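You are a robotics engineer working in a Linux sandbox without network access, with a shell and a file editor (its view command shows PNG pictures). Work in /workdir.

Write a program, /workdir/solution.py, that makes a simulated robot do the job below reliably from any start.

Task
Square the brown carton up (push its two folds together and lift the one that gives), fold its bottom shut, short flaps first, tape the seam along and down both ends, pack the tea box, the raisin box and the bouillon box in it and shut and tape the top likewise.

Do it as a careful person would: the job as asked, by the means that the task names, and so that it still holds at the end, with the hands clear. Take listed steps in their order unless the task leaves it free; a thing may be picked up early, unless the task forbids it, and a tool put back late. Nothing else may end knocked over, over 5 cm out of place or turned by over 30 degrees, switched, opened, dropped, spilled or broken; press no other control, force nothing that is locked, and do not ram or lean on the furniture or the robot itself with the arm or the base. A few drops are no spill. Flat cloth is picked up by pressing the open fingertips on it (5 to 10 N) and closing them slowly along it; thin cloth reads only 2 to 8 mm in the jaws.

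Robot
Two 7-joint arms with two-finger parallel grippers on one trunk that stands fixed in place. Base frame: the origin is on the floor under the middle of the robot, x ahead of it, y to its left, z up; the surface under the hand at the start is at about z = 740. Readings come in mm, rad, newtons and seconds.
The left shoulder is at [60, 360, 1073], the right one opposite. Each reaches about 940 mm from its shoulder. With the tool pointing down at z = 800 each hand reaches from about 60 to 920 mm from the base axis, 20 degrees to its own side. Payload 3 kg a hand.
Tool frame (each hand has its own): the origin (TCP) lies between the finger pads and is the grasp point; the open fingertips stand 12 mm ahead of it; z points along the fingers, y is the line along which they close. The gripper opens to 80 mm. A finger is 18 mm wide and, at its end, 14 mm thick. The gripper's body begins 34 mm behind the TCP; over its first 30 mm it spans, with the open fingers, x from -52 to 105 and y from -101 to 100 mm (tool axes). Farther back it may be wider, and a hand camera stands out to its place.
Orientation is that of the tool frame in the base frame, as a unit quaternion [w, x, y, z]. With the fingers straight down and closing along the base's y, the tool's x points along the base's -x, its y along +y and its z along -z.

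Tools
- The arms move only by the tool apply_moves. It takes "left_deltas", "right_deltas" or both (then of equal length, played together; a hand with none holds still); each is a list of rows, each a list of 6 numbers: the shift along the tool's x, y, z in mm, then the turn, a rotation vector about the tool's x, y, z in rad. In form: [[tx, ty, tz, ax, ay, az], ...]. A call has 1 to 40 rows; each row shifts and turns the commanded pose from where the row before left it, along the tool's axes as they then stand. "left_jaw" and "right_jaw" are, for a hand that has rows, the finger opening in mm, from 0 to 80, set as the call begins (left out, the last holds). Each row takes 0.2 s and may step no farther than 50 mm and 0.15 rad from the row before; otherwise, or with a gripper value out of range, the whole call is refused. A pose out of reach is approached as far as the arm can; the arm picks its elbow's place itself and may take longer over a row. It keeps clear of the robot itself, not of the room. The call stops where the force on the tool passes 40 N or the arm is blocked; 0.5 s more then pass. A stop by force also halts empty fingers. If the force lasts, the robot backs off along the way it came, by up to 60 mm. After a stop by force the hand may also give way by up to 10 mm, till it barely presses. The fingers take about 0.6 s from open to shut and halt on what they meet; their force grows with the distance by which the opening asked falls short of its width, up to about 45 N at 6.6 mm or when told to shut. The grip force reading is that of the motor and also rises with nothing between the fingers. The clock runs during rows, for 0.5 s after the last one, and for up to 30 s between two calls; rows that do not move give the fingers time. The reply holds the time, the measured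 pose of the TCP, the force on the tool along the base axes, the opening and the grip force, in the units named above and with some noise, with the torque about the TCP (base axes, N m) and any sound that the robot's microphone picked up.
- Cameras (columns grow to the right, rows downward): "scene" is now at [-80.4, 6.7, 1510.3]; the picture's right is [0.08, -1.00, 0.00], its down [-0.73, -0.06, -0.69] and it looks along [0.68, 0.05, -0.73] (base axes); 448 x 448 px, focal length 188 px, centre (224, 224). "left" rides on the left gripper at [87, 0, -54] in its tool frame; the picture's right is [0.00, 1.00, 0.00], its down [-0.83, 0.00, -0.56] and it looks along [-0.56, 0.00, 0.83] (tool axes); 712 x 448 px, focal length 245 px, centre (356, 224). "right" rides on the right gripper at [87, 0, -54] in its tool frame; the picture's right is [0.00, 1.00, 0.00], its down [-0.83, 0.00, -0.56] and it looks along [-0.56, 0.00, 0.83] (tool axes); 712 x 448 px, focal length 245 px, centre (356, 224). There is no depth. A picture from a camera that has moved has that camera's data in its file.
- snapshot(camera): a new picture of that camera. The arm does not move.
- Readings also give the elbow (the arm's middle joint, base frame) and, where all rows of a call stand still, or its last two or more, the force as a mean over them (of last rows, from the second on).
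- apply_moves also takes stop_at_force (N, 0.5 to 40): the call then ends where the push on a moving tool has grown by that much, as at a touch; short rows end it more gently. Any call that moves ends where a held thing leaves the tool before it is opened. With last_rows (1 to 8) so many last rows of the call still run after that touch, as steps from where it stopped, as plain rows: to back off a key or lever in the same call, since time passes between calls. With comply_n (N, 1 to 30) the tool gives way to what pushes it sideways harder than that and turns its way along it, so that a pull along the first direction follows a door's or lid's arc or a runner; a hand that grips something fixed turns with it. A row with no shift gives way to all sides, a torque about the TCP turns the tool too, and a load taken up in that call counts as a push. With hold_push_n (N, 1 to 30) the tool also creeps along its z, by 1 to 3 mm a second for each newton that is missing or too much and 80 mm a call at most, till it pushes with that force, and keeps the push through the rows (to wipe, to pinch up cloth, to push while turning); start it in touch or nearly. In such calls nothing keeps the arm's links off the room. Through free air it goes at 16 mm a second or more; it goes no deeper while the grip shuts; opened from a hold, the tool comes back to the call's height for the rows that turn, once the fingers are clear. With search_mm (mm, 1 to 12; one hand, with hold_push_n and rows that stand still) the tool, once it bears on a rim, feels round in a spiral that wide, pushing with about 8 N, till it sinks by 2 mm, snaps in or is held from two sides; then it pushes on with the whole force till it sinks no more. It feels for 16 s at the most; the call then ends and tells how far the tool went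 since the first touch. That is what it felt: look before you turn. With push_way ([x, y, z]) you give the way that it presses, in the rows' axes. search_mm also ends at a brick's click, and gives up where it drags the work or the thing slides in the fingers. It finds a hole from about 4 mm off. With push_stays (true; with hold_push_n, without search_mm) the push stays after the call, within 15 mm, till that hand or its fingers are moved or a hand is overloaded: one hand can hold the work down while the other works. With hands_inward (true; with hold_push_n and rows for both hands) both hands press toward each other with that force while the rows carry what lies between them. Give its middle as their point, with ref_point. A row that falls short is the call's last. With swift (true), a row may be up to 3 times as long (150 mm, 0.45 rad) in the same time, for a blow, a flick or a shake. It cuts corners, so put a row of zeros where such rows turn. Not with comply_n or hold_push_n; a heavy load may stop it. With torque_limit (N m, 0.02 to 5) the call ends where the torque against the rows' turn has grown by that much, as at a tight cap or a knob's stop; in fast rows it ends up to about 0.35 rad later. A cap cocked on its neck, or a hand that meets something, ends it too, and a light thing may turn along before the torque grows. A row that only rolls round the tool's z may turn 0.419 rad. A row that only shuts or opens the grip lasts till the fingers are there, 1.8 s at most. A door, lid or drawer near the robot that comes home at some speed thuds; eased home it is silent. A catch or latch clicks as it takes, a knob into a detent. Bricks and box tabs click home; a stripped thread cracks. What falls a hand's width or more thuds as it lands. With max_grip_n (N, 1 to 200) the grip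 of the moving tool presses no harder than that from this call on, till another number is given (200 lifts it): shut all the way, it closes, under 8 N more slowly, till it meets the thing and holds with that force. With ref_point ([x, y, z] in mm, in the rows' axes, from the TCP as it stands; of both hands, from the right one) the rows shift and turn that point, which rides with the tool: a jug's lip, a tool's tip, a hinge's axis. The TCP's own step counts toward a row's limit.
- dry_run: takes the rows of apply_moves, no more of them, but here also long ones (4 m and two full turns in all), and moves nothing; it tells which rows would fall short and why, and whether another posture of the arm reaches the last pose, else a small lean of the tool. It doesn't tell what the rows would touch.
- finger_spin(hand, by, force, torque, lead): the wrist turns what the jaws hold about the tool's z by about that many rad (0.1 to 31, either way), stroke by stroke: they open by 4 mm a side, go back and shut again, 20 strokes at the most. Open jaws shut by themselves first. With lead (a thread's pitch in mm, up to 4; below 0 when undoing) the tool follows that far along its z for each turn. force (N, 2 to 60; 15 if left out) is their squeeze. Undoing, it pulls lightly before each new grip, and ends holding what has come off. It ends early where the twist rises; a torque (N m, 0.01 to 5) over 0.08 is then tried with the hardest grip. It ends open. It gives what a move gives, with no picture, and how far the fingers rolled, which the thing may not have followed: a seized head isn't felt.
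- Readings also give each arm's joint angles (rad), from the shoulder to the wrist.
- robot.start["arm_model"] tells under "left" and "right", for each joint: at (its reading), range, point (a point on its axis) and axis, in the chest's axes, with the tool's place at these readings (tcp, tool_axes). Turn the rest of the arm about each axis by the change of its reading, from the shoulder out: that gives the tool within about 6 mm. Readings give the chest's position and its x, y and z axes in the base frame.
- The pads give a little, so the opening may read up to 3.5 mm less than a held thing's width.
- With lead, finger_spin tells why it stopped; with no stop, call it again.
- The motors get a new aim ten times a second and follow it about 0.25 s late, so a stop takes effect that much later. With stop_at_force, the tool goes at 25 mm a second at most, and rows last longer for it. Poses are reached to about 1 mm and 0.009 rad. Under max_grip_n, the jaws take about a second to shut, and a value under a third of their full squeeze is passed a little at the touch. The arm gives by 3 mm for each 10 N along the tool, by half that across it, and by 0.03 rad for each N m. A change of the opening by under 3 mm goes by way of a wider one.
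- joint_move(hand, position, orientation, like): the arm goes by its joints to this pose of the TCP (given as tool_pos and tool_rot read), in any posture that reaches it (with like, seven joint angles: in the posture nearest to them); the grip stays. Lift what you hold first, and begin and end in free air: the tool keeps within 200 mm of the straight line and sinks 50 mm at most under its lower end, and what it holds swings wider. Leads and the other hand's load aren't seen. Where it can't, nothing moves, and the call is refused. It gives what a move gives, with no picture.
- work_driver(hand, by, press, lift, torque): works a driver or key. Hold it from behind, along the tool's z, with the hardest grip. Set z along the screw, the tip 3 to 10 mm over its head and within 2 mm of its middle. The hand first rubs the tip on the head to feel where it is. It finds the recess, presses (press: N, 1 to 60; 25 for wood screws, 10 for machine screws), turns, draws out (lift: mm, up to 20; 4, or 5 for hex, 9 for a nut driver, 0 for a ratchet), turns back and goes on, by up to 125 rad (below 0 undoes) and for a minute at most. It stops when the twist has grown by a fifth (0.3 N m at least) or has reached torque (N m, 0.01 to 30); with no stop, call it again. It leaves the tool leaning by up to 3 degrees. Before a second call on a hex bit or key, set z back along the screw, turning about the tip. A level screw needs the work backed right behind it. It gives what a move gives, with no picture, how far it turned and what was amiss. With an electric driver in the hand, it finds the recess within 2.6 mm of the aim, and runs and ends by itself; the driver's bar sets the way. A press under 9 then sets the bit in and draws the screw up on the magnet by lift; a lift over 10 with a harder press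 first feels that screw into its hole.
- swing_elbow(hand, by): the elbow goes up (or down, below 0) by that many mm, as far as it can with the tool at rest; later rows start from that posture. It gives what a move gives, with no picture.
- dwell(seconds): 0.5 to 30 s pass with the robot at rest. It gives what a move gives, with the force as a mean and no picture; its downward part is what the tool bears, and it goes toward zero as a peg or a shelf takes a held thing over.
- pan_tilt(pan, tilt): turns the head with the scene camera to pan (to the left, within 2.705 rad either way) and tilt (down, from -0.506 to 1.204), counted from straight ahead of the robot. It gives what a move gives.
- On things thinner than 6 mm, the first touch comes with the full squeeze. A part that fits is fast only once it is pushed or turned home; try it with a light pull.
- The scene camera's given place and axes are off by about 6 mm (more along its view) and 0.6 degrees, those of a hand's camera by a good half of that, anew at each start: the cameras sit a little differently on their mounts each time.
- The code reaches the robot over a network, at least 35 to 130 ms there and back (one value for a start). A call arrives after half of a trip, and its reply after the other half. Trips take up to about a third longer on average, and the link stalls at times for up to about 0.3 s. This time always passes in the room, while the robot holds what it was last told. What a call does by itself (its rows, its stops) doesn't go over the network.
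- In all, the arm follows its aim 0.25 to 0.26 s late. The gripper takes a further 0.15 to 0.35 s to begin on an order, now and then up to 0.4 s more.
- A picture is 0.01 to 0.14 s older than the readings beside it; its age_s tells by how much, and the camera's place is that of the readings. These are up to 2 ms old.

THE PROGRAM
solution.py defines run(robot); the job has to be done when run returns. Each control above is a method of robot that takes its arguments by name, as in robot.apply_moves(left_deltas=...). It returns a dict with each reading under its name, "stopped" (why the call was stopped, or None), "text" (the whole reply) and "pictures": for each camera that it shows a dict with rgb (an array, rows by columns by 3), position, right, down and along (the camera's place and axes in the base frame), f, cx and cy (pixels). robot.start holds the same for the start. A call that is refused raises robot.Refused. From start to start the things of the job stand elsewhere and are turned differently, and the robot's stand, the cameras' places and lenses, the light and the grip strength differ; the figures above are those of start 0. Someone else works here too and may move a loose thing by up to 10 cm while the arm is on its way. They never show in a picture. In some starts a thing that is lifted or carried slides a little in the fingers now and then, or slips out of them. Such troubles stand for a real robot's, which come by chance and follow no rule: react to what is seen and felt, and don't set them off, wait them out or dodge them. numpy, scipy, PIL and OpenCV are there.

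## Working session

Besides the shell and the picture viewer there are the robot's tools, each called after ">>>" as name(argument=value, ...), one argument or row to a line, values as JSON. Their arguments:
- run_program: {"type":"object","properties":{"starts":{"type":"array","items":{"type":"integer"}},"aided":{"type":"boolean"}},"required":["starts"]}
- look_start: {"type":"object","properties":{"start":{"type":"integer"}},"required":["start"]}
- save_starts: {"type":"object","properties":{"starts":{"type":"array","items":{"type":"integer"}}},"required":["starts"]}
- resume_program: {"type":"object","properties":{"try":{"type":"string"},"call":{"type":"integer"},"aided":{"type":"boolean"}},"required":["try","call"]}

Start 0 reads:
time: 0.0
left_tool_pos: [626.7, 152.3, 1051.3]
left_tool_rot: [0.0, 0.0, 1.0, 0.0]
left_wrist_force: [0.3, 0.1, -1.0]
left_moment: [-0.02, 0.01, -0.01]
left_width: 79.8
left_finger_force: 0.1
left_joint angles: [0.295, 0.183, 0.059, 1.885, -0.012, 1.073, 0.36]
left_elbow: [190.0, 314.8, 1369.0]
right_tool_pos: [607.0, -342.7, 1013.9]
right_tool_rot: [0.0, 0.0, 1.0, 0.0]
right_wrist_force: [-0.1, -0.2, 0.3]
right_moment: [0.04, 0.0, 0.01]
right_width: 79.8
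right_finger_force: 0.0
right_joint angles: [0.035, 0.061, -0.003, 2.147, 0.0, 0.932, 0.033]
right_elbow: [161.4, -356.1, 1383.3]
chest position: [0.1, 0.0, 1073.1]
chest axes: [[1.0, -0.0004, 0.0], [0.0004, 1.0, 0.0], [0.0, 0.0, 1.0]]
head pan, tilt: [0.079, 0.817]
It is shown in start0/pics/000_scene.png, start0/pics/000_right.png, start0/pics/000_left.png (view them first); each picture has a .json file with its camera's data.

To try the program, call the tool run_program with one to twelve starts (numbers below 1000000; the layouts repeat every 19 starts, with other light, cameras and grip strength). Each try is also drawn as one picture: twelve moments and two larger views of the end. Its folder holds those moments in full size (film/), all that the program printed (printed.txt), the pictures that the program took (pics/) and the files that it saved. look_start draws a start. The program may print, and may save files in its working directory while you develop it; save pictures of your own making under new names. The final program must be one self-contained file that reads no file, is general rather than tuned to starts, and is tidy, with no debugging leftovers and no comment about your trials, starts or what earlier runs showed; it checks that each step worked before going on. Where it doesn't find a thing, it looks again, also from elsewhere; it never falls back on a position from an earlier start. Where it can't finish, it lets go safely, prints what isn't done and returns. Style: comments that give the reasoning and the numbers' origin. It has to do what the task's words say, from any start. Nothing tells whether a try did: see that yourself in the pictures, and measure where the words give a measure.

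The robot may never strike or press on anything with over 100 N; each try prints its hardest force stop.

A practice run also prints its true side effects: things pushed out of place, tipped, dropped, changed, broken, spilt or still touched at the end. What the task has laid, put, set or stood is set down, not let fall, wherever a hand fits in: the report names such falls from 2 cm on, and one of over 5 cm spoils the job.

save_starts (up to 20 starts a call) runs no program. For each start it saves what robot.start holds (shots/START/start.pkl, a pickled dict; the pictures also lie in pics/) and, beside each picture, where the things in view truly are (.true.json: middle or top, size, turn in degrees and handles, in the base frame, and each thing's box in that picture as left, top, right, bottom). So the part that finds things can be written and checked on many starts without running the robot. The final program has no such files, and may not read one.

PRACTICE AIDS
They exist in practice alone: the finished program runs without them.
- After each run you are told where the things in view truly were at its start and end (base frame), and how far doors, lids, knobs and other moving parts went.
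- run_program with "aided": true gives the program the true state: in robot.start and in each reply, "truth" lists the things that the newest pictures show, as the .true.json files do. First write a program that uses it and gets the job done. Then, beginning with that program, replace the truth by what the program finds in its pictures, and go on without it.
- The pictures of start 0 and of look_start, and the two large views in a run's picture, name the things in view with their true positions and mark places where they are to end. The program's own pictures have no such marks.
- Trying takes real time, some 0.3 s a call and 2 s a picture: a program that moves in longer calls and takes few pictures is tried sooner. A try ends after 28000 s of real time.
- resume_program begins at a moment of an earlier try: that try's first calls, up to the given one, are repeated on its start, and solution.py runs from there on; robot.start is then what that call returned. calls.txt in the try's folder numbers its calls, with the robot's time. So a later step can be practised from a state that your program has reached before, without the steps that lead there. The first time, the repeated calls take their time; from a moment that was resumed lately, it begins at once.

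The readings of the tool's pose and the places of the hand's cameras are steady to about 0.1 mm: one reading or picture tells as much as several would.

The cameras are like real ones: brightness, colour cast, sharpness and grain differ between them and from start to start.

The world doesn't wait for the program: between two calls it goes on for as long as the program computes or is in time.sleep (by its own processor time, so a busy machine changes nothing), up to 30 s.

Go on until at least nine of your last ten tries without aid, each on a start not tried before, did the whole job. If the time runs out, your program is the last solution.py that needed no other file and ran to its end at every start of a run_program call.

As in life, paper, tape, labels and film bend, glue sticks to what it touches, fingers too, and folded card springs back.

```bash
cd /workdir; ls -laR . | head -50; cat start0/pics/*.json; nproc; free -g; python3 -c "import sys, numpy, scipy, cv2; print(sys.version, numpy.__version__, scipy.__version__, cv2.__version__)"
```

```text
.:
total 16
drwxr-xr-x  4 agent agent 4096 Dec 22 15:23 .
drwxr-xr-x 22 root  root  4096 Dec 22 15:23 ..
drwxr-xr-x  2 agent agent 4096 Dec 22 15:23 pics
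drwxr-xr-x  3 agent agent 4096 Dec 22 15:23 start0

./pics:
total 8
drwxr-xr-x 2 agent agent 4096 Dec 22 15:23 .
drwxr-xr-x 4 agent agent 4096 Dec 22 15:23 ..

./start0:
total 12
drwxr-xr-x 3 agent agent 4096 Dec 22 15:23 .
drwxr-xr-x 4 agent agent 4096 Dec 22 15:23 ..
drwxr-xr-x 2 agent agent 4096 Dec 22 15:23 pics

./start0/pics:
total 1036
drwxr-xr-x 2 agent agent   4096 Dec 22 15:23 .
drwxr-xr-x 3 agent agent   4096 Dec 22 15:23 ..
-rw-r--r-- 1 agent agent    193 Jan  1  1970 000_left.json
-rw-r--r-- 1 agent agent 391754 Jan  1  1970 000_left.png
-rw-r--r-- 1 agent agent    194 Jan  1  1970 000_right.json
-rw-r--r-- 1 agent agent 380897 Jan  1  1970 000_right.png
-rw-r--r-- 1 agent agent    193 Jan  1  1970 000_scene.json
-rw-r--r-- 1 agent agent 265479 Jan  1  1970 000_scene.png
{"position": [540.3, 152.2, 1105.2], "right": [0.0011, 1.0, 0.0011], "down": [0.8275, -0.0015, 0.5614], "along": [0.5614, 0.0002, -0.8275], "f": 244.9, "cx": 356.0, "cy": 224.0, "age_s": 0.041}{"position": [520.4, -342.0, 1067.0], "right": [0.0008, 1.0, 0.0009], "down": [0.8275, -0.0011, 0.5614], "along": [0.5614, 0.0002, -0.8275], "f": 244.9, "cx": 356.0, "cy": 224.0, "age_s": 0.042}{"position": [-80.4, 6.7, 1510.3], "right": [0.0787, -0.9969, 0.0], "down": [-0.7261, -0.0573, -0.6851], "along": [0.683, 0.0539, -0.7284], "f": 188.2, "cx": 224.0, "cy": 224.0, "age_s": 0.028}2
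               total        used        free      shared  buff/cache   available
Mem:               3           0           3           0           0           3
Swap:              0           0           0
3.13.15 (main, Aug  5 2026, 12:25:43) [GCC 15.3.0] 2.3.5 1.16.1 4.12.0
```

View /workdir/start0/pics/000_scene.png

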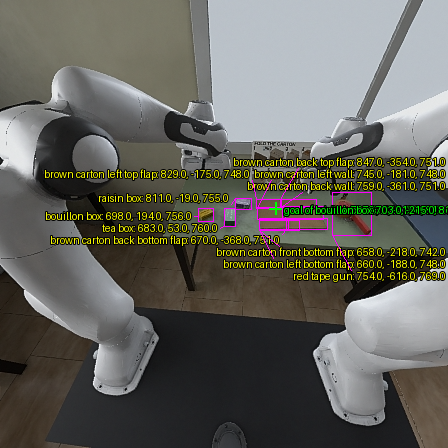

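View /workdir/start0/pics/000_right.png

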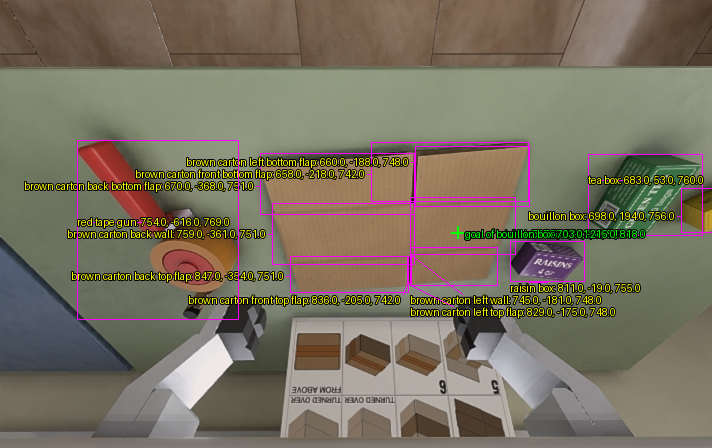

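View /workdir/start0/pics/000_left.png

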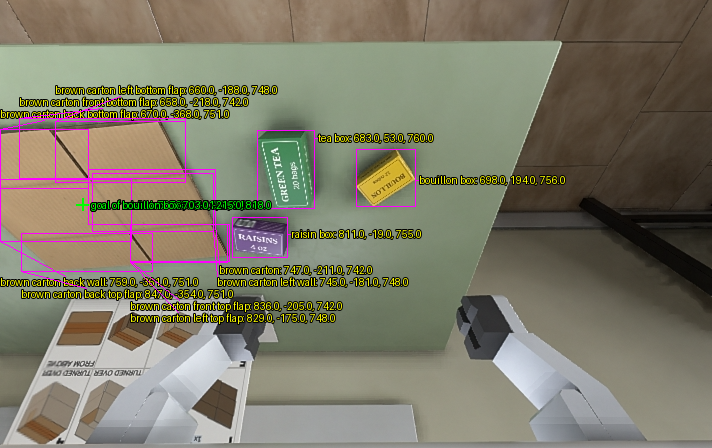

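>>> save_starts(
  starts=[0,1,2,3,4,5,6,7,8,9,10,11,12,13,14,15,16,17,18],
)

```text
shots/0: start.pkl, pics/000_scene.true.json, pics/000_right.true.json, pics/000_left.true.json
shots/1: start.pkl, pics/000_scene.true.json, pics/000_right.true.json, pics/000_left.true.json
shots/2: start.pkl, pics/000_scene.true.json, pics/000_right.true.json, pics/000_left.true.json
shots/3: start.pkl, pics/000_scene.true.json, pics/000_right.true.json, pics/000_left.true.json
shots/4: start.pkl, pics/000_scene.true.json, pics/000_right.true.json, pics/000_left.true.json
shots/5: start.pkl, pics/000_scene.true.json, pics/000_right.true.json, pics/000_left.true.json
shots/6: start.pkl, pics/000_scene.true.json, pics/000_right.true.json, pics/000_left.true.json
shots/7: start.pkl, pics/000_scene.true.json, pics/000_right.true.json, pics/000_left.true.json
shots/8: start.pkl, pics/000_scene.true.json, pics/000_right.true.json, pics/000_left.true.json
shots/9: start.pkl, pics/000_scene.true.json, pics/000_right.true.json, pics/000_left.true.json
shots/10: start.pkl, pics/000_scene.true.json, pics/000_right.true.json, pics/000_left.true.json
shots/11: start.pkl, pics/000_scene.true.json, pics/000_right.true.json, pics/000_left.true.json
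shots/12: start.pkl, pics/000_scene.true.json, pics/000_right.true.json, pics/000_left.true.json
shots/13: start.pkl, pics/000_scene.true.json, pics/000_right.true.json, pics/000_left.true.json
shots/14: start.pkl, pics/000_scene.true.json, pics/000_right.true.json, pics/000_left.true.json
shots/15: start.pkl, pics/000_scene.true.json, pics/000_right.true.json, pics/000_left.true.json
shots/16: start.pkl, pics/000_scene.true.json, pics/000_right.true.json, pics/000_left.true.json
shots/17: start.pkl, pics/000_scene.true.json, pics/000_right.true.json, pics/000_left.true.json
shots/18: start.pkl, pics/000_scene.true.json, pics/000_right.true.json, pics/000_left.true.json
```

>>> look_start(
  start=1,
)

```text
time: 0.0
left_tool_pos: [414.1, 585.9, 997.7]
left_tool_rot: [0.0, 0.0, 1.0, 0.0]
left_wrist_force: [0.2, -0.2, -0.1]
left_moment: [0.01, -0.01, -0.02]
left_width: 79.9
left_finger_force: 0.0
left_joint angles: [-0.585, -0.283, 0.016, 2.585, 0.005, 0.84, -0.572]
left_elbow: [51.3, 352.8, 1399.9]
right_tool_pos: [423.6, -313.8, 1050.9]
right_tool_rot: [0.0, 0.0, 1.0, 0.0]
right_wrist_force: [0.1, 0.6, 0.7]
right_moment: [-0.01, 0.02, -0.02]
right_width: 79.9
right_finger_force: 0.2
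right_joint angles: [0.04, -0.545, 0.084, 2.656, 0.051, 1.028, 0.086]
right_elbow: [-33.1, -355.0, 1386.1]
chest position: [0.0, -0.1, 1073.0]
chest axes: [[1.0, -0.0004, 0.0], [0.0004, 1.0, 0.0], [0.0, 0.0, 1.0]]
head pan, tilt: [-0.04, 0.691]
pictures: runs/002_start1/pics/000_scene.png, runs/002_start1/pics/000_right.png, runs/002_start1/pics/000_left.png
```

```bash
cd /workdir; ls shots/0/pics; python3 -c "
import json,pickle
for c in ['scene','right','left']:
    d=json.load(open(f'shots/0/pics/000_{c}.true.json'))
    print(c)
    for t in (d if isinstance(d,list) else d.items()): print('  ',t)
s=pickle.load(open('shots/0/start.pkl','rb'))
for k,v in s.items():
    if k!='pictures': print(k,':',v)
"
```

```text
000_left.json
000_left.png
000_left.true.json
000_right.json
000_right.png
000_right.true.json
000_scene.json
000_scene.png
000_scene.true.json
scene
   ('time_s', 0.0)
   ('things', [{'name': 'brown carton', 'centre': [747.0, -211.0, 742.0], 'size': [210.0, 101.0, 4.0], 'yaw': -86.0, 'tilt': 0, 'foot_top_z': [740.0, 743.0]}, {'name': 'tea box', 'centre': [683.0, 53.0, 760.0], 'size': [105.0, 56.0, 40.0], 'yaw': -179.0, 'tilt': 0, 'foot_top_z': [740.0, 780.0], 'box': [224, 208, 235, 226]}, {'name': 'brown carton inside', 'top': [703.0, -215.0, 818.0], 'size': [198.0, 138.0], 'yaw': -86.0}, {'name': 'raisin box', 'centre': [811.0, -19.0, 755.0], 'size': [85.0, 54.0, 30.0], 'yaw': 80.0, 'tilt': 0, 'foot_top_z': [740.0, 770.0], 'box': [235, 198, 251, 209]}, {'name': 'bouillon box', 'centre': [698.0, 194.0, 756.0], 'size': [75.0, 45.0, 32.0], 'yaw': -52.0, 'tilt': 0, 'foot_top_z': [740.0, 772.0], 'box': [198, 208, 213, 221]}, {'name': 'brown carton back bottom flap', 'centre': [670.0, -368.0, 751.0], 'handles': [[643.0, -404.0, 751.0]], 'moves': 'turns', 'axis':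 [0.08, -1.0, 0.0], 'pivot': [708.0, -365.0, 751.0], 'now': 0.0, 'shut_open': [90.0, 0.0], 'box': [286, 218, 327, 229]}, {'name': 'brown carton front bottom flap', 'centre': [658.0, -218.0, 742.0], 'handles': [[626.0, -187.0, 742.0]], 'moves': 'turns', 'axis': [-0.08, 1.0, 0.0], 'pivot': [697.0, -215.0, 742.0], 'now': 0.0, 'shut_open': [90.0, 0.0], 'box': [259, 220, 299, 230]}, {'name': 'brown carton back wall', 'centre': [759.0, -361.0, 751.0], 'moves': 'turns', 'axis': [-1.0, -0.08, 0.0], 'pivot': [767.0, -466.0, 749.0], 'now': 178.0, 'shut_open': [90.0, 0.0], 'box': [282, 206, 323, 219]}, {'name': 'brown carton left bottom flap', 'centre': [660.0, -188.0, 748.0], 'handles': [[632.0, -214.0, 749.0]], 'moves': 'turns', 'axis': [0.08, -1.0, 0.03], 'pivot': [698.0, -185.0, 748.0], 'now': 0.0, 'shut_open': [90.0, 0.0], 'box': [259, 218, 288, 229]}, {'name': 'brown carton left wall', 'centre': [745.0, -181.0, 748.0], 'moves': 'turns', 'axis': [-1.0, -0.08, 0.0], 'pivot': [751.0, -256.0, 749.0], 'now': 2.0, 'shut_open': [90.0, 0.0], 'box': [257, 207, 285, 219]}, {'name': 'brown carton back top flap', 'centre': [847.0, -354.0, 751.0], 'handles': [[877.0, -352.0, 751.0]], 'moves': 'turns', 'axis': [-0.08, 1.0, 0.0], 'pivot': [809.0, -357.0, 751.0], 'now': 0.0, 'shut_open': [90.0, 0.0], 'box': [280, 199, 316, 207]}, {'name': 'brown carton front top flap', 'centre': [836.0, -205.0, 742.0], 'handles': [[865.0, -202.0, 742.0]], 'moves': 'turns', 'axis': [0.08, -1.0, 0.0], 'pivot': [798.0, -207.0, 742.0], 'now': 0.0, 'shut_open': [90.0, 0.0]}, {'name': 'brown carton left top flap', 'centre': [829.0, -175.0, 748.0], 'handles': [[859.0, -172.0, 748.0]], 'moves': 'turns', 'axis': [-0.08, 1.0, -0.03], 'pivot': [791.0, -178.0, 748.0], 'now': 0.0, 'shut_open': [90.0, 0.0], 'box': [256, 199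, 281, 208]}, {'name': 'red tape gun', 'centre': [754.0, -616.0, 769.0], 'size': [307.0, 125.0, 58.0], 'yaw': 10.0, 'tilt': 0, 'foot_top_z': [740.0, 798.0], 'handles': [[665.0, -650.0, 769.0]], 'box': [332, 192, 371, 235]}])
right
   ('time_s', 0.0)
   ('things', [{'name': 'brown carton', 'centre': [747.0, -211.0, 742.0], 'size': [210.0, 101.0, 4.0], 'yaw': -86.0, 'tilt': 0, 'foot_top_z': [740.0, 743.0]}, {'name': 'tea box', 'centre': [683.0, 53.0, 760.0], 'size': [105.0, 56.0, 40.0], 'yaw': -179.0, 'tilt': 0, 'foot_top_z': [740.0, 780.0], 'box': [588, 154, 702, 235]}, {'name': 'brown carton inside', 'top': [703.0, -215.0, 818.0], 'size': [198.0, 138.0], 'yaw': -86.0}, {'name': 'raisin box', 'centre': [811.0, -19.0, 755.0], 'size': [85.0, 54.0, 30.0], 'yaw': 80.0, 'tilt': 0, 'foot_top_z': [740.0, 770.0], 'box': [510, 241, 584, 281]}, {'name': 'bouillon box', 'centre': [698.0, 194.0, 756.0], 'size': [75.0, 45.0, 32.0], 'yaw': -52.0, 'tilt': 0, 'foot_top_z': [740.0, 772.0], 'box': [681, 188, 712, 232]}, {'name': 'brown carton back bottom flap', 'centre': [670.0, -368.0, 751.0], 'handles': [[643.0, -404.0, 751.0]], 'moves': 'turns', 'axis': [0.08, -1.0, 0.0], 'pivot': [708.0, -365.0, 751.0], 'now': 0.0, 'shut_open': [90.0, 0.0], 'box': [260, 153, 414, 214]}, {'name': 'brown carton front bottom flap', 'centre': [658.0, -218.0, 742.0], 'handles': [[626.0, -187.0, 742.0]], 'moves': 'turns', 'axis': [-0.08, 1.0, 0.0], 'pivot': [697.0, -215.0, 742.0], 'now': 0.0, 'shut_open': [90.0, 0.0], 'box': [371, 142, 528, 201]}, {'name': 'brown carton back wall', 'centre': [759.0, -361.0, 751.0], 'moves': 'turns', 'axis': [-1.0, -0.08, 0.0], 'pivot': [767.0, -466.0, 749.0], 'now': 178.0, 'shut_open': [90.0, 0.0], 'box': [272, 203, 414, 264]}, {'name': 'brown carton left bottom flap', 'centre':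 [660.0, -188.0, 748.0], 'handles': [[632.0, -214.0, 749.0]], 'moves': 'turns', 'axis': [0.08, -1.0, 0.03], 'pivot': [698.0, -185.0, 748.0], 'now': 0.0, 'shut_open': [90.0, 0.0], 'box': [415, 146, 529, 206]}, {'name': 'brown carton left wall', 'centre': [745.0, -181.0, 748.0], 'moves': 'turns', 'axis': [-1.0, -0.08, 0.0], 'pivot': [751.0, -256.0, 749.0], 'now': 2.0, 'shut_open': [90.0, 0.0], 'box': [410, 197, 515, 254]}, {'name': 'brown carton back top flap', 'centre': [847.0, -354.0, 751.0], 'handles': [[877.0, -352.0, 751.0]], 'moves': 'turns', 'axis': [-0.08, 1.0, 0.0], 'pivot': [809.0, -357.0, 751.0], 'now': 0.0, 'shut_open': [90.0, 0.0], 'box': [290, 256, 408, 292]}, {'name': 'brown carton front top flap', 'centre': [836.0, -205.0, 742.0], 'handles': [[865.0, -202.0, 742.0]], 'moves': 'turns', 'axis': [0.08, -1.0, 0.0], 'pivot': [798.0, -207.0, 742.0], 'now': 0.0, 'shut_open': [90.0, 0.0], 'box': [407, 256, 411, 283]}, {'name': 'brown carton left top flap', 'centre': [829.0, -175.0, 748.0], 'handles': [[859.0, -172.0, 748.0]], 'moves': 'turns', 'axis': [-0.08, 1.0, -0.03], 'pivot': [791.0, -178.0, 748.0], 'now': 0.0, 'shut_open': [90.0, 0.0], 'box': [410, 247, 497, 285]}, {'name': 'red tape gun', 'centre': [754.0, -616.0, 769.0], 'size': [307.0, 125.0, 58.0], 'yaw': 10.0, 'tilt': 0, 'foot_top_z': [740.0, 798.0], 'handles': [[665.0, -650.0, 769.0]], 'box': [77, 140, 238, 319]}])
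left
   ('time_s', 0.0)
   ('things', [{'name': 'brown carton', 'centre': [747.0, -211.0, 742.0], 'size': [210.0, 101.0, 4.0], 'yaw': -86.0, 'tilt': 0, 'foot_top_z': [740.0, 743.0], 'box': [88, 169, 215, 224]}, {'name': 'tea box', 'centre': [683.0, 53.0, 760.0], 'size': [105.0, 56.0, 40.0], 'yaw': -179.0, 'tilt': 0, 'foot_top_z': [740.0, 780.0], 'box': [257, 130, 314, 208]}, {'name': 'brown carton inside', 'top': [703.0, -215.0, 818.0], 'size': [198.0, 138.0], 'yaw': -86.0}, {'name': 'raisin box', 'centre': [811.0, -19.0, 755.0], 'size': [85.0, 54.0, 30.0], 'yaw': 80.0, 'tilt': 0, 'foot_top_z': [740.0, 770.0], 'box': [232, 217, 287, 257]}, {'name': 'bouillon box', 'centre': [698.0, 194.0, 756.0], 'size': [75.0, 45.0, 32.0], 'yaw': -52.0, 'tilt': 0, 'foot_top_z': [740.0, 772.0], 'box': [356, 149, 415, 206]}, {'name': 'brown carton back bottom flap', 'centre': [670.0, -368.0, 751.0], 'handles': [[643.0, -404.0, 751.0]], 'moves': 'turns', 'axis': [0.08, -1.0, 0.0], 'pivot': [708.0, -365.0, 751.0], 'now': 0.0, 'shut_open': [90.0, 0.0], 'box': [0, 129, 88, 188]}, {'name': 'brown carton front bottom flap', 'centre': [658.0, -218.0, 742.0], 'handles': [[626.0, -187.0, 742.0]], 'moves': 'turns', 'axis': [-0.08, 1.0, 0.0], 'pivot': [697.0, -215.0, 742.0], 'now': 0.0, 'shut_open': [90.0, 0.0], 'box': [19, 118, 185, 178]}, {'name': 'brown carton back wall', 'centre': [759.0, -361.0, 751.0], 'moves': 'turns', 'axis': [-1.0, -0.08, 0.0], 'pivot': [767.0, -466.0, 749.0], 'now': 178.0, 'shut_open': [90.0, 0.0], 'box': [0, 179, 131, 241]}, {'name': 'brown carton left bottom flap', 'centre': [660.0, -188.0, 748.0], 'handles': [[632.0, -214.0, 749.0]], 'moves': 'turns', 'axis': [0.08, -1.0, 0.03], 'pivot': [698.0, -185.0, 748.0], 'now': 0.0, 'shut_open': [90.0, 0.0], 'box': [55, 121, 185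, 182]}, {'name': 'brown carton left wall', 'centre': [745.0, -181.0, 748.0], 'moves': 'turns', 'axis': [-1.0, -0.08, 0.0], 'pivot': [751.0, -256.0, 749.0], 'now': 2.0, 'shut_open': [90.0, 0.0], 'box': [92, 173, 213, 231]}, {'name': 'brown carton back top flap', 'centre': [847.0, -354.0, 751.0], 'handles': [[877.0, -352.0, 751.0]], 'moves': 'turns', 'axis': [-0.08, 1.0, 0.0], 'pivot': [809.0, -357.0, 751.0], 'now': 0.0, 'shut_open': [90.0, 0.0], 'box': [21, 233, 152, 271]}, {'name': 'brown carton front top flap', 'centre': [836.0, -205.0, 742.0], 'handles': [[865.0, -202.0, 742.0]], 'moves': 'turns', 'axis': [0.08, -1.0, 0.0], 'pivot': [798.0, -207.0, 742.0], 'now': 0.0, 'shut_open': [90.0, 0.0], 'box': [130, 224, 229, 261]}, {'name': 'brown carton left top flap', 'centre': [829.0, -175.0, 748.0], 'handles': [[859.0, -172.0, 748.0]], 'moves': 'turns', 'axis': [-0.08, 1.0, -0.03], 'pivot': [791.0, -178.0, 748.0], 'now': 0.0, 'shut_open': [90.0, 0.0], 'box': [130, 224, 227, 262]}, {'name': 'red tape gun', 'centre': [754.0, -616.0, 769.0], 'size': [307.0, 125.0, 58.0], 'yaw': 10.0, 'tilt': 0, 'foot_top_z': [740.0, 798.0], 'handles': [[665.0, -650.0, 769.0]]}])
stopped : None
text : time: 0.0
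left_tool_pos: [626.7, 152.3, 1051.3]
left_tool_rot: [0.0, 0.0, 1.0, 0.0]
left_wrist_force: [0.3, 0.1, -1.0]
left_moment: [-0.02, 0.01, -0.01]
left_width: 79.8
left_finger_force: 0.1
left_joint angles: [0.295, 0.183, 0.059, 1.885, -0.012, 1.073, 0.36]
left_elbow: [190.0, 314.8, 1369.0]
right_tool_pos: [607.0, -342.7, 1013.9]
right_tool_rot: [0.0, 0.0, 1.0, 0.0]
right_wrist_force: [-0.1, -0.2, 0.3]
right_moment: [0.04, 0.0, 0.01]
right_width: 79.8
right_finger_force: 0.0
right_joint angles: [0.035, 0.061, -0.003, 2.147, 0.0, 0.932, 0.033]
right_elbow: [161.4, -356.1, 1383.3]
chest position: [0.1, 0.0, 1073.1]
chest axes: [[1.0, -0.0004, 0.0], [0.0004, 1.0, 0.0], [0.0, 0.0, 1.0]]
head pan, tilt: [0.079, 0.817]
time : 0.0
left_tool_pos : [626.7, 152.3, 1051.3]
left_tool_rot : [0.0, 0.0, 1.0, 0.0]
left_wrist_force : [0.3, 0.1, -1.0]
left_moment : [-0.02, 0.01, -0.01]
left_width : 79.8
left_finger_force : 0.1
left_joint angles : [0.295, 0.183, 0.059, 1.885, -0.012, 1.073, 0.36]
left_elbow : [190.0, 314.8, 1369.0]
right_tool_pos : [607.0, -342.7, 1013.9]
right_tool_rot : [0.0, 0.0, 1.0, 0.0]
right_wrist_force : [-0.1, -0.2, 0.3]
right_moment : [0.04, 0.0, 0.01]
right_width : 79.8
right_finger_force : 0.0
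right_joint angles : [0.035, 0.061, -0.003, 2.147, 0.0, 0.932, 0.033]
right_elbow : [161.4, -356.1, 1383.3]
chest position : [0.1, 0.0, 1073.1]
chest axes : [[1.0, -0.0004, 0.0], [0.0004, 1.0, 0.0], [0.0, 0.0, 1.0]]
head pan, tilt : [0.079, 0.817]
arm_model : {'left': {'at': [0.29444, 0.18274, 0.06021, 1.88513, -0.01239, 1.07408, 0.35901], 'range': [[-2.86234, 2.86234], [-1.72788, 1.72788], [-2.86234, 2.86234], [0.10472, 3.03687], [-2.86234, 2.86234], [-0.57596, 3.12414], [-3.64774, 2.07694]], 'point': [[60.0, 360.0, 0.0], [60.0, 360.0, 0.0], [115.0, 343.3, 310.7], [191.0, 315.1, 295.8], [544.2, 183.5, 185.3], [544.2, 183.5, 185.3], [626.6, 152.5, 78.3]], 'axis': [[0.0, 0.0, -1.0], [0.2901, 0.957, 0.0], [-0.174, 0.0527, -0.9833], [0.3462, 0.9381, -0.0109], [-0.8229, 0.3092, 0.4766], [0.3517, 0.9361, 0.0], [0.0, 0.0, 1.0]], 'slides': [False, False, False, False, False, False, False], 'tcp': [626.6, 152.5, -21.7], 'tool_axes': [[-1.0, 0.0004, 0.0], [0.0004, 1.0, 0.0], [0.0, 0.0, -1.0]]}, 'right': {'at': [0.03543, 0.06126, -0.00314, 2.14763, 0.00017, 0.93288, 0.03246], 'range': [[-2.86234, 2.86234], [-1.72788, 1.72788], [-2.86234, 2.86234], [0.10472, 3.03687], [-2.86234, 2.86234], [-0.57596, 3.12414], [-3.64774, 2.07694]], 'point': [[60.0, -360.0, 0.0], [60.0, -360.0, 0.0], [79.3, -359.3, 315.4], [161.6, -356.7, 310.4], [519.0, -345.2, 147.9], [519.0, -345.2, 147.9], [607.0, -342.4, 40.9]], 'axis': [[0.0, 0.0, 1.0], [-0.0353, 0.9994, 0.0], [0.0612, 0.0022, 0.9981], [-0.0322, 0.9995, -0.0002], [0.8029, 0.0257, -0.5956], [-0.032, 0.9995, 0.0], [0.0, 0.0, -1.0]], 'slides': [False, False, False, False, False, False, False], 'tcp': [607.0, -342.4, -59.1], 'tool_axes': [[-1.0, 0.0004, 0.0], [0.0004, 1.0, 0.0], [0.0, 0.0, -1.0]]}}
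```

View /workdir/runs/002_start1/pics/000_scene.png

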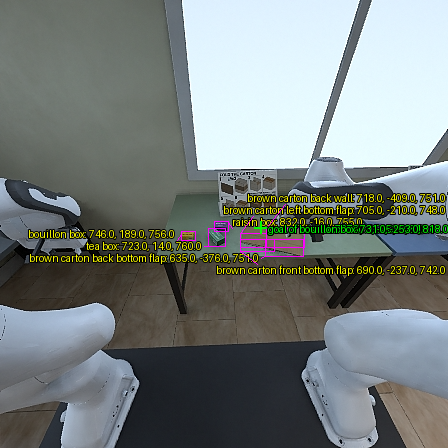

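```bash
cd /workdir; cat > /tmp/lay.py <<'E'
import json,pickle
for s in range(19):
    T={}
    for c in ['scene','right','left']:
        d=json.load(open(f'shots/{s}/pics/000_{c}.true.json'))
        for t in d['things']: T[t['name']]=t
    st=pickle.load(open(f'shots/{s}/start.pkl','rb'))
    print(s, 'L',st['left_tool_pos'],'R',st['right_tool_pos'],'chest',st['chest position'],st['head pan, tilt'])
    for n in T:
        if 'flap' in n or 'wall' in n: continue
        t=T[n]; print('    ',n,t.get('centre',t.get('top')),t.get('size'),t.get('yaw'),t.get('foot_top_z'),t.get('handles',''))
    print('     others',[n[13:] for n in T if 'flap' in n or 'wall' in n])
E
python3 /tmp/lay.py
```

```text
0 L [626.7, 152.3, 1051.3] R [607.0, -342.7, 1013.9] chest [0.1, 0.0, 1073.1] [0.079, 0.817]
     brown carton [747.0, -211.0, 742.0] [210.0, 101.0, 4.0] -86.0 [740.0, 743.0] 
     tea box [683.0, 53.0, 760.0] [105.0, 56.0, 40.0] -179.0 [740.0, 780.0] 
     brown carton inside [703.0, -215.0, 818.0] [198.0, 138.0] -86.0 None 
     raisin box [811.0, -19.0, 755.0] [85.0, 54.0, 30.0] 80.0 [740.0, 770.0] 
     bouillon box [698.0, 194.0, 756.0] [75.0, 45.0, 32.0] -52.0 [740.0, 772.0] 
     red tape gun [754.0, -616.0, 769.0] [307.0, 125.0, 58.0] 10.0 [740.0, 798.0] [[665.0, -650.0, 769.0]]
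     others ['back bottom flap', 'front bottom flap', 'back wall', 'left bottom flap', 'left wall', 'back top flap', 'front top flap', 'left top flap']
1 L [414.1, 585.9, 997.7] R [423.6, -313.8, 1050.9] chest [0.0, -0.1, 1073.0] [-0.04, 0.691]
     brown carton [773.0, -269.0, 742.0] [210.0, 101.0, 4.0] -111.0 [740.0, 743.0] 
     tea box [723.0, 14.0, 760.0] [105.0, 56.0, 40.0] 32.0 [740.0, 780.0] 
     brown carton inside [731.0, -253.0, 818.0] [198.0, 138.0] -111.0 None 
     raisin box [832.0, -16.0, 755.0] [85.0, 54.0, 30.0] -99.0 [740.0, 770.0] 
     bouillon box [746.0, 189.0, 756.0] [75.0, 45.0, 32.0] 85.0 [740.0, 772.0] 
     others ['back bottom flap', 'right bottom flap', 'front bottom flap', 'left bottom flap', 'back wall']
2 L [532.2, 164.8, 994.9] R [579.7, -334.6, 1068.2] chest [-0.2, 0.2, 1072.9] [0.059, 0.82]
     brown carton [651.0, -151.0, 742.0] [210.0, 101.0, 4.0] -89.0 [740.0, 743.0] 
     tea box [619.0, 147.0, 760.0] [105.0, 56.0, 40.0] -176.0 [740.0, 780.0] 
     brown carton inside [606.0, -152.0, 818.0] [198.0, 138.0] -89.0 None 
     raisin box [745.0, 49.0, 755.0] [85.0, 54.0, 30.0] 168.0 [740.0, 770.0] 
     bouillon box [765.0, 165.0, 756.0] [75.0, 45.0, 32.0] -156.0 [740.0, 772.0] 
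     red tape gun [768.0, -516.0, 769.0] [307.0, 125.0, 58.0] 24.0 [740.0, 798.0] [[689.0, -570.0, 769.0]]
     others ['back bottom flap', 'back wall', 'back top flap', 'front bottom flap', 'left bottom flap', 'left wall', 'front top flap', 'left top flap']
3 L [546.9, 239.9, 1044.4] R [527.9, -204.4, 1071.4] chest [0.0, -0.1, 1073.2] [0.073, 0.824]
     brown carton [690.0, -118.0, 742.0] [210.0, 101.0, 4.0] -78.0 [740.0, 743.0] 
     tea box [629.0, 177.0, 760.0] [105.0, 56.0, 40.0] 78.0 [740.0, 780.0] 
     brown carton inside [646.0, -127.0, 818.0] [198.0, 138.0] -78.0 None 
     raisin box [734.0, 77.0, 755.0] [85.0, 54.0, 30.0] 23.0 [740.0, 770.0] 
     bouillon box [729.0, 185.0, 756.0] [75.0, 45.0, 32.0] -151.0 [740.0, 772.0] 
     others ['front bottom flap', 'left bottom flap', 'back bottom flap', 'left wall', 'back wall', 'left top flap', 'front top flap', 'back top flap']
4 L [572.3, 127.4, 1047.0] R [466.1, -308.1, 1066.3] chest [-0.2, -0.2, 1073.0] [0.04, 0.927]
     brown carton [748.0, -197.0, 742.0] [210.0, 101.0, 4.0] -114.0 [740.0, 743.0] 
     tea box [828.0, 200.0, 760.0] [105.0, 56.0, 40.0] 73.0 [740.0, 780.0] 
     brown carton inside [707.0, -179.0, 818.0] [198.0, 138.0] -114.0 None 
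     raisin box [820.0, 20.0, 755.0] [85.0, 54.0, 30.0] 123.0 [740.0, 770.0] 
     bouillon box [609.0, 25.0, 756.0] [75.0, 45.0, 32.0] 47.0 [740.0, 772.0] 
     others ['back bottom flap', 'right bottom flap', 'back wall', 'front bottom flap', 'left bottom flap', 'back top flap']
5 L [581.1, 189.7, 1017.1] R [534.0, -352.5, 1026.4] chest [0.2, -0.2, 1073.0] [-0.037, 0.785]
     brown carton [720.0, -195.0, 742.0] [210.0, 101.0, 4.0] -90.0 [740.0, 743.0] 
     tea box [591.0, 68.0, 760.0] [105.0, 56.0, 40.0] 70.0 [740.0, 780.0] 
     brown carton inside [675.0, -195.0, 818.0] [198.0, 138.0] -90.0 None 
     raisin box [767.0, 200.0, 755.0] [85.0, 54.0, 30.0] 56.0 [740.0, 770.0] 
     bouillon box [791.0, 104.0, 756.0] [75.0, 45.0, 32.0] 174.0 [740.0, 772.0] 
     red tape gun [754.0, -616.0, 769.0] [307.0, 125.0, 58.0] 10.0 [740.0, 798.0] [[665.0, -649.0, 769.0]]
     others ['back bottom flap', 'back wall', 'front bottom flap', 'left bottom flap', 'left wall', 'back top flap', 'front top flap', 'left top flap']
6 L [487.7, 270.3, 1064.8] R [638.8, -145.4, 1044.6] chest [0.1, -0.1, 1073.0] [0.161, 0.918]
     brown carton [665.0, -10.0, 742.0] [210.0, 101.0, 4.0] -94.0 [740.0, 743.0] 
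     tea box [907.0, 113.0, 760.0] [105.0, 56.0, 40.0] -10.0 [740.0, 780.0] 
     brown carton inside [620.0, -6.0, 818.0] [198.0, 138.0] -94.0 None 
     raisin box [873.0, 258.0, 755.0] [85.0, 54.0, 30.0] 142.0 [740.0, 770.0] 
     bouillon box [665.0, 231.0, 756.0] [75.0, 45.0, 32.0] 61.0 [740.0, 772.0] 
     red tape gun [775.0, -449.0, 769.0] [307.0, 125.0, 58.0] 34.0 [740.0, 798.0] [[706.0, -515.0, 769.0]]
     others ['back wall', 'back bottom flap', 'back top flap', 'front bottom flap', 'left wall', 'left bottom flap', 'front top flap', 'left top flap']
7 L [489.0, 166.2, 1080.0] R [469.7, -311.6, 1013.3] chest [-0.1, 0.0, 1073.2] [-0.129, 0.698]
     tea box [632.0, 131.0, 760.0] [105.0, 56.0, 40.0] 120.0 [740.0, 780.0] 
     brown carton inside [794.0, -224.0, 818.0] [198.0, 138.0] -159.0 None 
     raisin box [727.0, -18.0, 755.0] [85.0, 54.0, 30.0] 151.0 [740.0, 770.0] 
     bouillon box [773.0, 170.0, 756.0] [75.0, 45.0, 32.0] 154.0 [740.0, 772.0] 
     others ['right bottom flap', 'right wall', 'back bottom flap', 'back wall', 'right top flap', 'back top flap', 'front bottom flap']
8 L [479.9, 70.5, 1027.4] R [567.2, -395.9, 1081.1] chest [-0.0, -0.2, 1073.1] [-0.319, 0.742]
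     brown carton [645.0, -267.0, 742.0] [210.0, 101.0, 4.0] -66.0 [740.0, 743.0] 
     tea box [647.0, 82.0, 760.0] [105.0, 56.0, 40.0] 167.0 [740.0, 780.0] 
     brown carton inside [605.0, -285.0, 818.0] [198.0, 138.0] -66.0 None 
     raisin box [622.0, -84.0, 755.0] [85.0, 54.0, 30.0] -161.0 [740.0, 770.0] 
     bouillon box [772.0, 46.0, 756.0] [75.0, 45.0, 32.0] 171.0 [740.0, 772.0] 
     others ['back bottom flap', 'front bottom flap', 'left bottom flap', 'back wall', 'left wall', 'back top flap', 'front top flap', 'left top flap']
9 L [604.7, 176.0, 1064.7] R [487.5, -369.6, 1057.8] chest [0.1, -0.1, 1073.0] [-0.019, 0.834]
     tea box [590.0, -45.0, 760.0] [105.0, 56.0, 40.0] -165.0 [740.0, 780.0] 
     brown carton inside [797.0, -231.0, 818.0] [198.0, 138.0] -172.0 None 
     raisin box [793.0, -64.0, 755.0] [85.0, 54.0, 30.0] -75.0 [740.0, 770.0] 
     bouillon box [754.0, 132.0, 756.0] [75.0, 45.0, 32.0] 164.0 [740.0, 772.0] 
     others ['right top flap', 'right wall', 'back top flap', 'back wall', 'right bottom flap', 'back bottom flap']
10 L [577.3, 200.6, 998.6] R [450.7, -261.0, 1065.9] chest [-0.0, -0.1, 1073.0] [-0.079, 0.963]
     brown carton [689.0, -179.0, 742.0] [210.0, 101.0, 4.0] -83.0 [740.0, 743.0] 
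     tea box [648.0, 133.0, 760.0] [105.0, 56.0, 40.0] 91.0 [740.0, 780.0] 
     brown carton inside [645.0, -185.0, 818.0] [198.0, 138.0] -83.0 None 
     raisin box [791.0, 62.0, 755.0] [85.0, 54.0, 30.0] -11.0 [740.0, 770.0] 
     bouillon box [601.0, 7.0, 756.0] [75.0, 45.0, 32.0] -8.0 [740.0, 772.0] 
     others ['front bottom flap', 'back bottom flap', 'left bottom flap', 'left wall', 'back wall']
11 L [568.0, 193.7, 1075.1] R [478.3, -295.8, 1038.5] chest [0.0, 0.0, 1072.9] [0.089, 0.7]
     brown carton [687.0, -156.0, 742.0] [210.0, 101.0, 4.0] -70.0 [740.0, 743.0] 
     tea box [723.0, 234.0, 760.0] [105.0, 56.0, 40.0] 23.0 [740.0, 780.0] 
     brown carton inside [645.0, -171.0, 818.0] [198.0, 138.0] -70.0 None 
     raisin box [677.0, 65.0, 755.0] [85.0, 54.0, 30.0] 135.0 [740.0, 770.0] 
     bouillon box [847.0, 206.0, 756.0] [75.0, 45.0, 32.0] -61.0 [740.0, 772.0] 
     others ['back bottom flap', 'front bottom flap', 'left bottom flap', 'back wall', 'left wall', 'left top flap', 'back top flap']
12 L [490.7, 203.9, 1065.7] R [574.5, -163.5, 1075.0] chest [0.1, -0.1, 1073.0] [0.258, 0.89]
     brown carton [711.0, -83.0, 742.0] [210.0, 101.0, 4.0] -82.0 [740.0, 743.0] 
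     tea box [690.0, 248.0, 760.0] [105.0, 56.0, 40.0] -150.0 [740.0, 780.0] 
     brown carton inside [667.0, -89.0, 818.0] [198.0, 138.0] -82.0 None 
     raisin box [867.0, 195.0, 755.0] [85.0, 54.0, 30.0] 22.0 [740.0, 770.0] 
     bouillon box [687.0, 390.0, 756.0] [75.0, 45.0, 32.0] -153.0 [740.0, 772.0] 
     others ['back bottom flap', 'front bottom flap', 'left bottom flap', 'back wall', 'left wall', 'back top flap', 'left top flap', 'front top flap']
13 L [500.9, 308.2, 1063.3] R [574.8, -183.4, 986.4] chest [-0.1, 0.2, 1073.0] [0.209, 0.728]
     brown carton [720.0, -45.0, 742.0] [210.0, 101.0, 4.0] -90.0 [740.0, 743.0] 
     tea box [642.0, 246.0, 760.0] [105.0, 56.0, 40.0] -97.0 [740.0, 780.0] 
     brown carton inside [675.0, -45.0, 818.0] [198.0, 138.0] -90.0 None 
     raisin box [784.0, 206.0, 755.0] [85.0, 54.0, 30.0] -105.0 [740.0, 770.0] 
     bouillon box [813.0, 333.0, 756.0] [75.0, 45.0, 32.0] -7.0 [740.0, 772.0] 
     red tape gun [754.0, -466.0, 769.0] [307.0, 125.0, 58.0] 10.0 [740.0, 798.0] [[665.0, -499.0, 769.0]]
     others ['back bottom flap', 'back wall', 'front bottom flap', 'left bottom flap', 'left wall', 'back top flap', 'front top flap', 'left top flap']
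14 L [628.0, 216.0, 1050.0] R [484.0, -225.9, 974.7] chest [0.1, -0.1, 1073.0] [-0.129, 0.906]
     brown carton [764.0, -213.0, 742.0] [210.0, 101.0, 4.0] -100.0 [740.0, 743.0] 
     tea box [736.0, 12.0, 760.0] [105.0, 56.0, 40.0] 100.0 [740.0, 780.0] 
     brown carton inside [720.0, -205.0, 818.0] [198.0, 138.0] -100.0 None 
     raisin box [875.0, 80.0, 755.0] [85.0, 54.0, 30.0] 5.0 [740.0, 770.0] 
     bouillon box [753.0, 199.0, 756.0] [75.0, 45.0, 32.0] -29.0 [740.0, 772.0] 
     others ['front bottom flap', 'back bottom flap', 'left bottom flap', 'right bottom flap', 'back wall', 'left wall', 'left top flap', 'front top flap', 'back top flap']
15 L [607.1, 200.0, 1033.3] R [436.4, -283.3, 986.1] chest [-0.2, -0.0, 1073.1] [-0.052, 0.791]
     brown carton [739.0, -164.0, 742.0] [210.0, 101.0, 4.0] -76.0 [740.0, 743.0] 
     tea box [621.0, 27.0, 760.0] [105.0, 56.0, 40.0] -44.0 [740.0, 780.0] 
     brown carton inside [696.0, -175.0, 818.0] [198.0, 138.0] -76.0 None 
     raisin box [782.0, 38.0, 755.0] [85.0, 54.0, 30.0] 29.0 [740.0, 770.0] 
     bouillon box [678.0, 182.0, 756.0] [75.0, 45.0, 32.0] 159.0 [740.0, 772.0] 
     others ['front bottom flap', 'left bottom flap', 'back bottom flap', 'right bottom flap', 'left wall', 'back wall']
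16 L [483.4, 231.8, 996.2] R [537.5, -236.9, 1082.3] chest [0.1, 0.0, 1073.0] [-0.093, 0.714]
     tea box [664.0, 102.0, 760.0] [105.0, 56.0, 40.0] 87.0 [740.0, 780.0] 
     brown carton inside [704.0, -119.0, 818.0] [198.0, 138.0] -128.0 None 
     raisin box [790.0, 109.0, 755.0] [85.0, 54.0, 30.0] 85.0 [740.0, 770.0] 
     bouillon box [839.0, 234.0, 756.0] [75.0, 45.0, 32.0] -127.0 [740.0, 772.0] 
     others ['back bottom flap', 'right bottom flap', 'back wall', 'back top flap', 'front bottom flap', 'left bottom flap', 'left wall', 'front top flap', 'left top flap']
17 L [480.1, 68.5, 1035.8] R [523.4, -302.1, 1039.3] chest [0.0, 0.1, 1073.1] [-0.157, 0.953]
     brown carton [668.0, -263.0, 742.0] [210.0, 101.0, 4.0] -97.0 [740.0, 743.0] 
     tea box [613.0, 157.0, 760.0] [105.0, 56.0, 40.0] -96.0 [740.0, 780.0] 
     brown carton inside [623.0, -257.0, 818.0] [198.0, 138.0] -97.0 None 
     raisin box [728.0, 136.0, 755.0] [85.0, 54.0, 30.0] 50.0 [740.0, 770.0] 
     bouillon box [596.0, -52.0, 756.0] [75.0, 45.0, 32.0] 36.0 [740.0, 772.0] 
     others ['back bottom flap', 'front bottom flap', 'left bottom flap', 'back wall', 'left wall', 'left top flap', 'back top flap', 'front top flap']
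18 L [532.7, 133.4, 998.5] R [494.4, -317.2, 1000.6] chest [0.0, -0.1, 1072.9] [-0.162, 0.799]
     brown carton [727.0, -218.0, 742.0] [210.0, 101.0, 4.0] -88.0 [740.0, 743.0] 
     tea box [663.0, 27.0, 760.0] [105.0, 56.0, 40.0] 178.0 [740.0, 780.0] 
     brown carton inside [682.0, -220.0, 818.0] [198.0, 138.0] -88.0 None 
     raisin box [834.0, 49.0, 755.0] [85.0, 54.0, 30.0] -6.0 [740.0, 770.0] 
     bouillon box [707.0, 115.0, 756.0] [75.0, 45.0, 32.0] 171.0 [740.0, 772.0] 
     others ['back bottom flap', 'front bottom flap', 'left bottom flap', 'back wall', 'left wall', 'back top flap', 'front top flap', 'left top flap']
```

```bash
cd /workdir; python3 -c "
import cv2,numpy as np
ims=[cv2.imread(f'shots/{s}/pics/000_scene.png') for s in range(19)]
ims=[cv2.resize(i[120:320,130:448],None,fx=1.5,fy=1.5,interpolation=cv2.INTER_CUBIC) for i in ims]
ims.append(ims[0]*0)
cv2.imwrite('pics/all_scene.png',np.vstack([np.hstack(ims[r*4:r*4+4]) for r in range(5)]))
"
```

```text
(no output)
```

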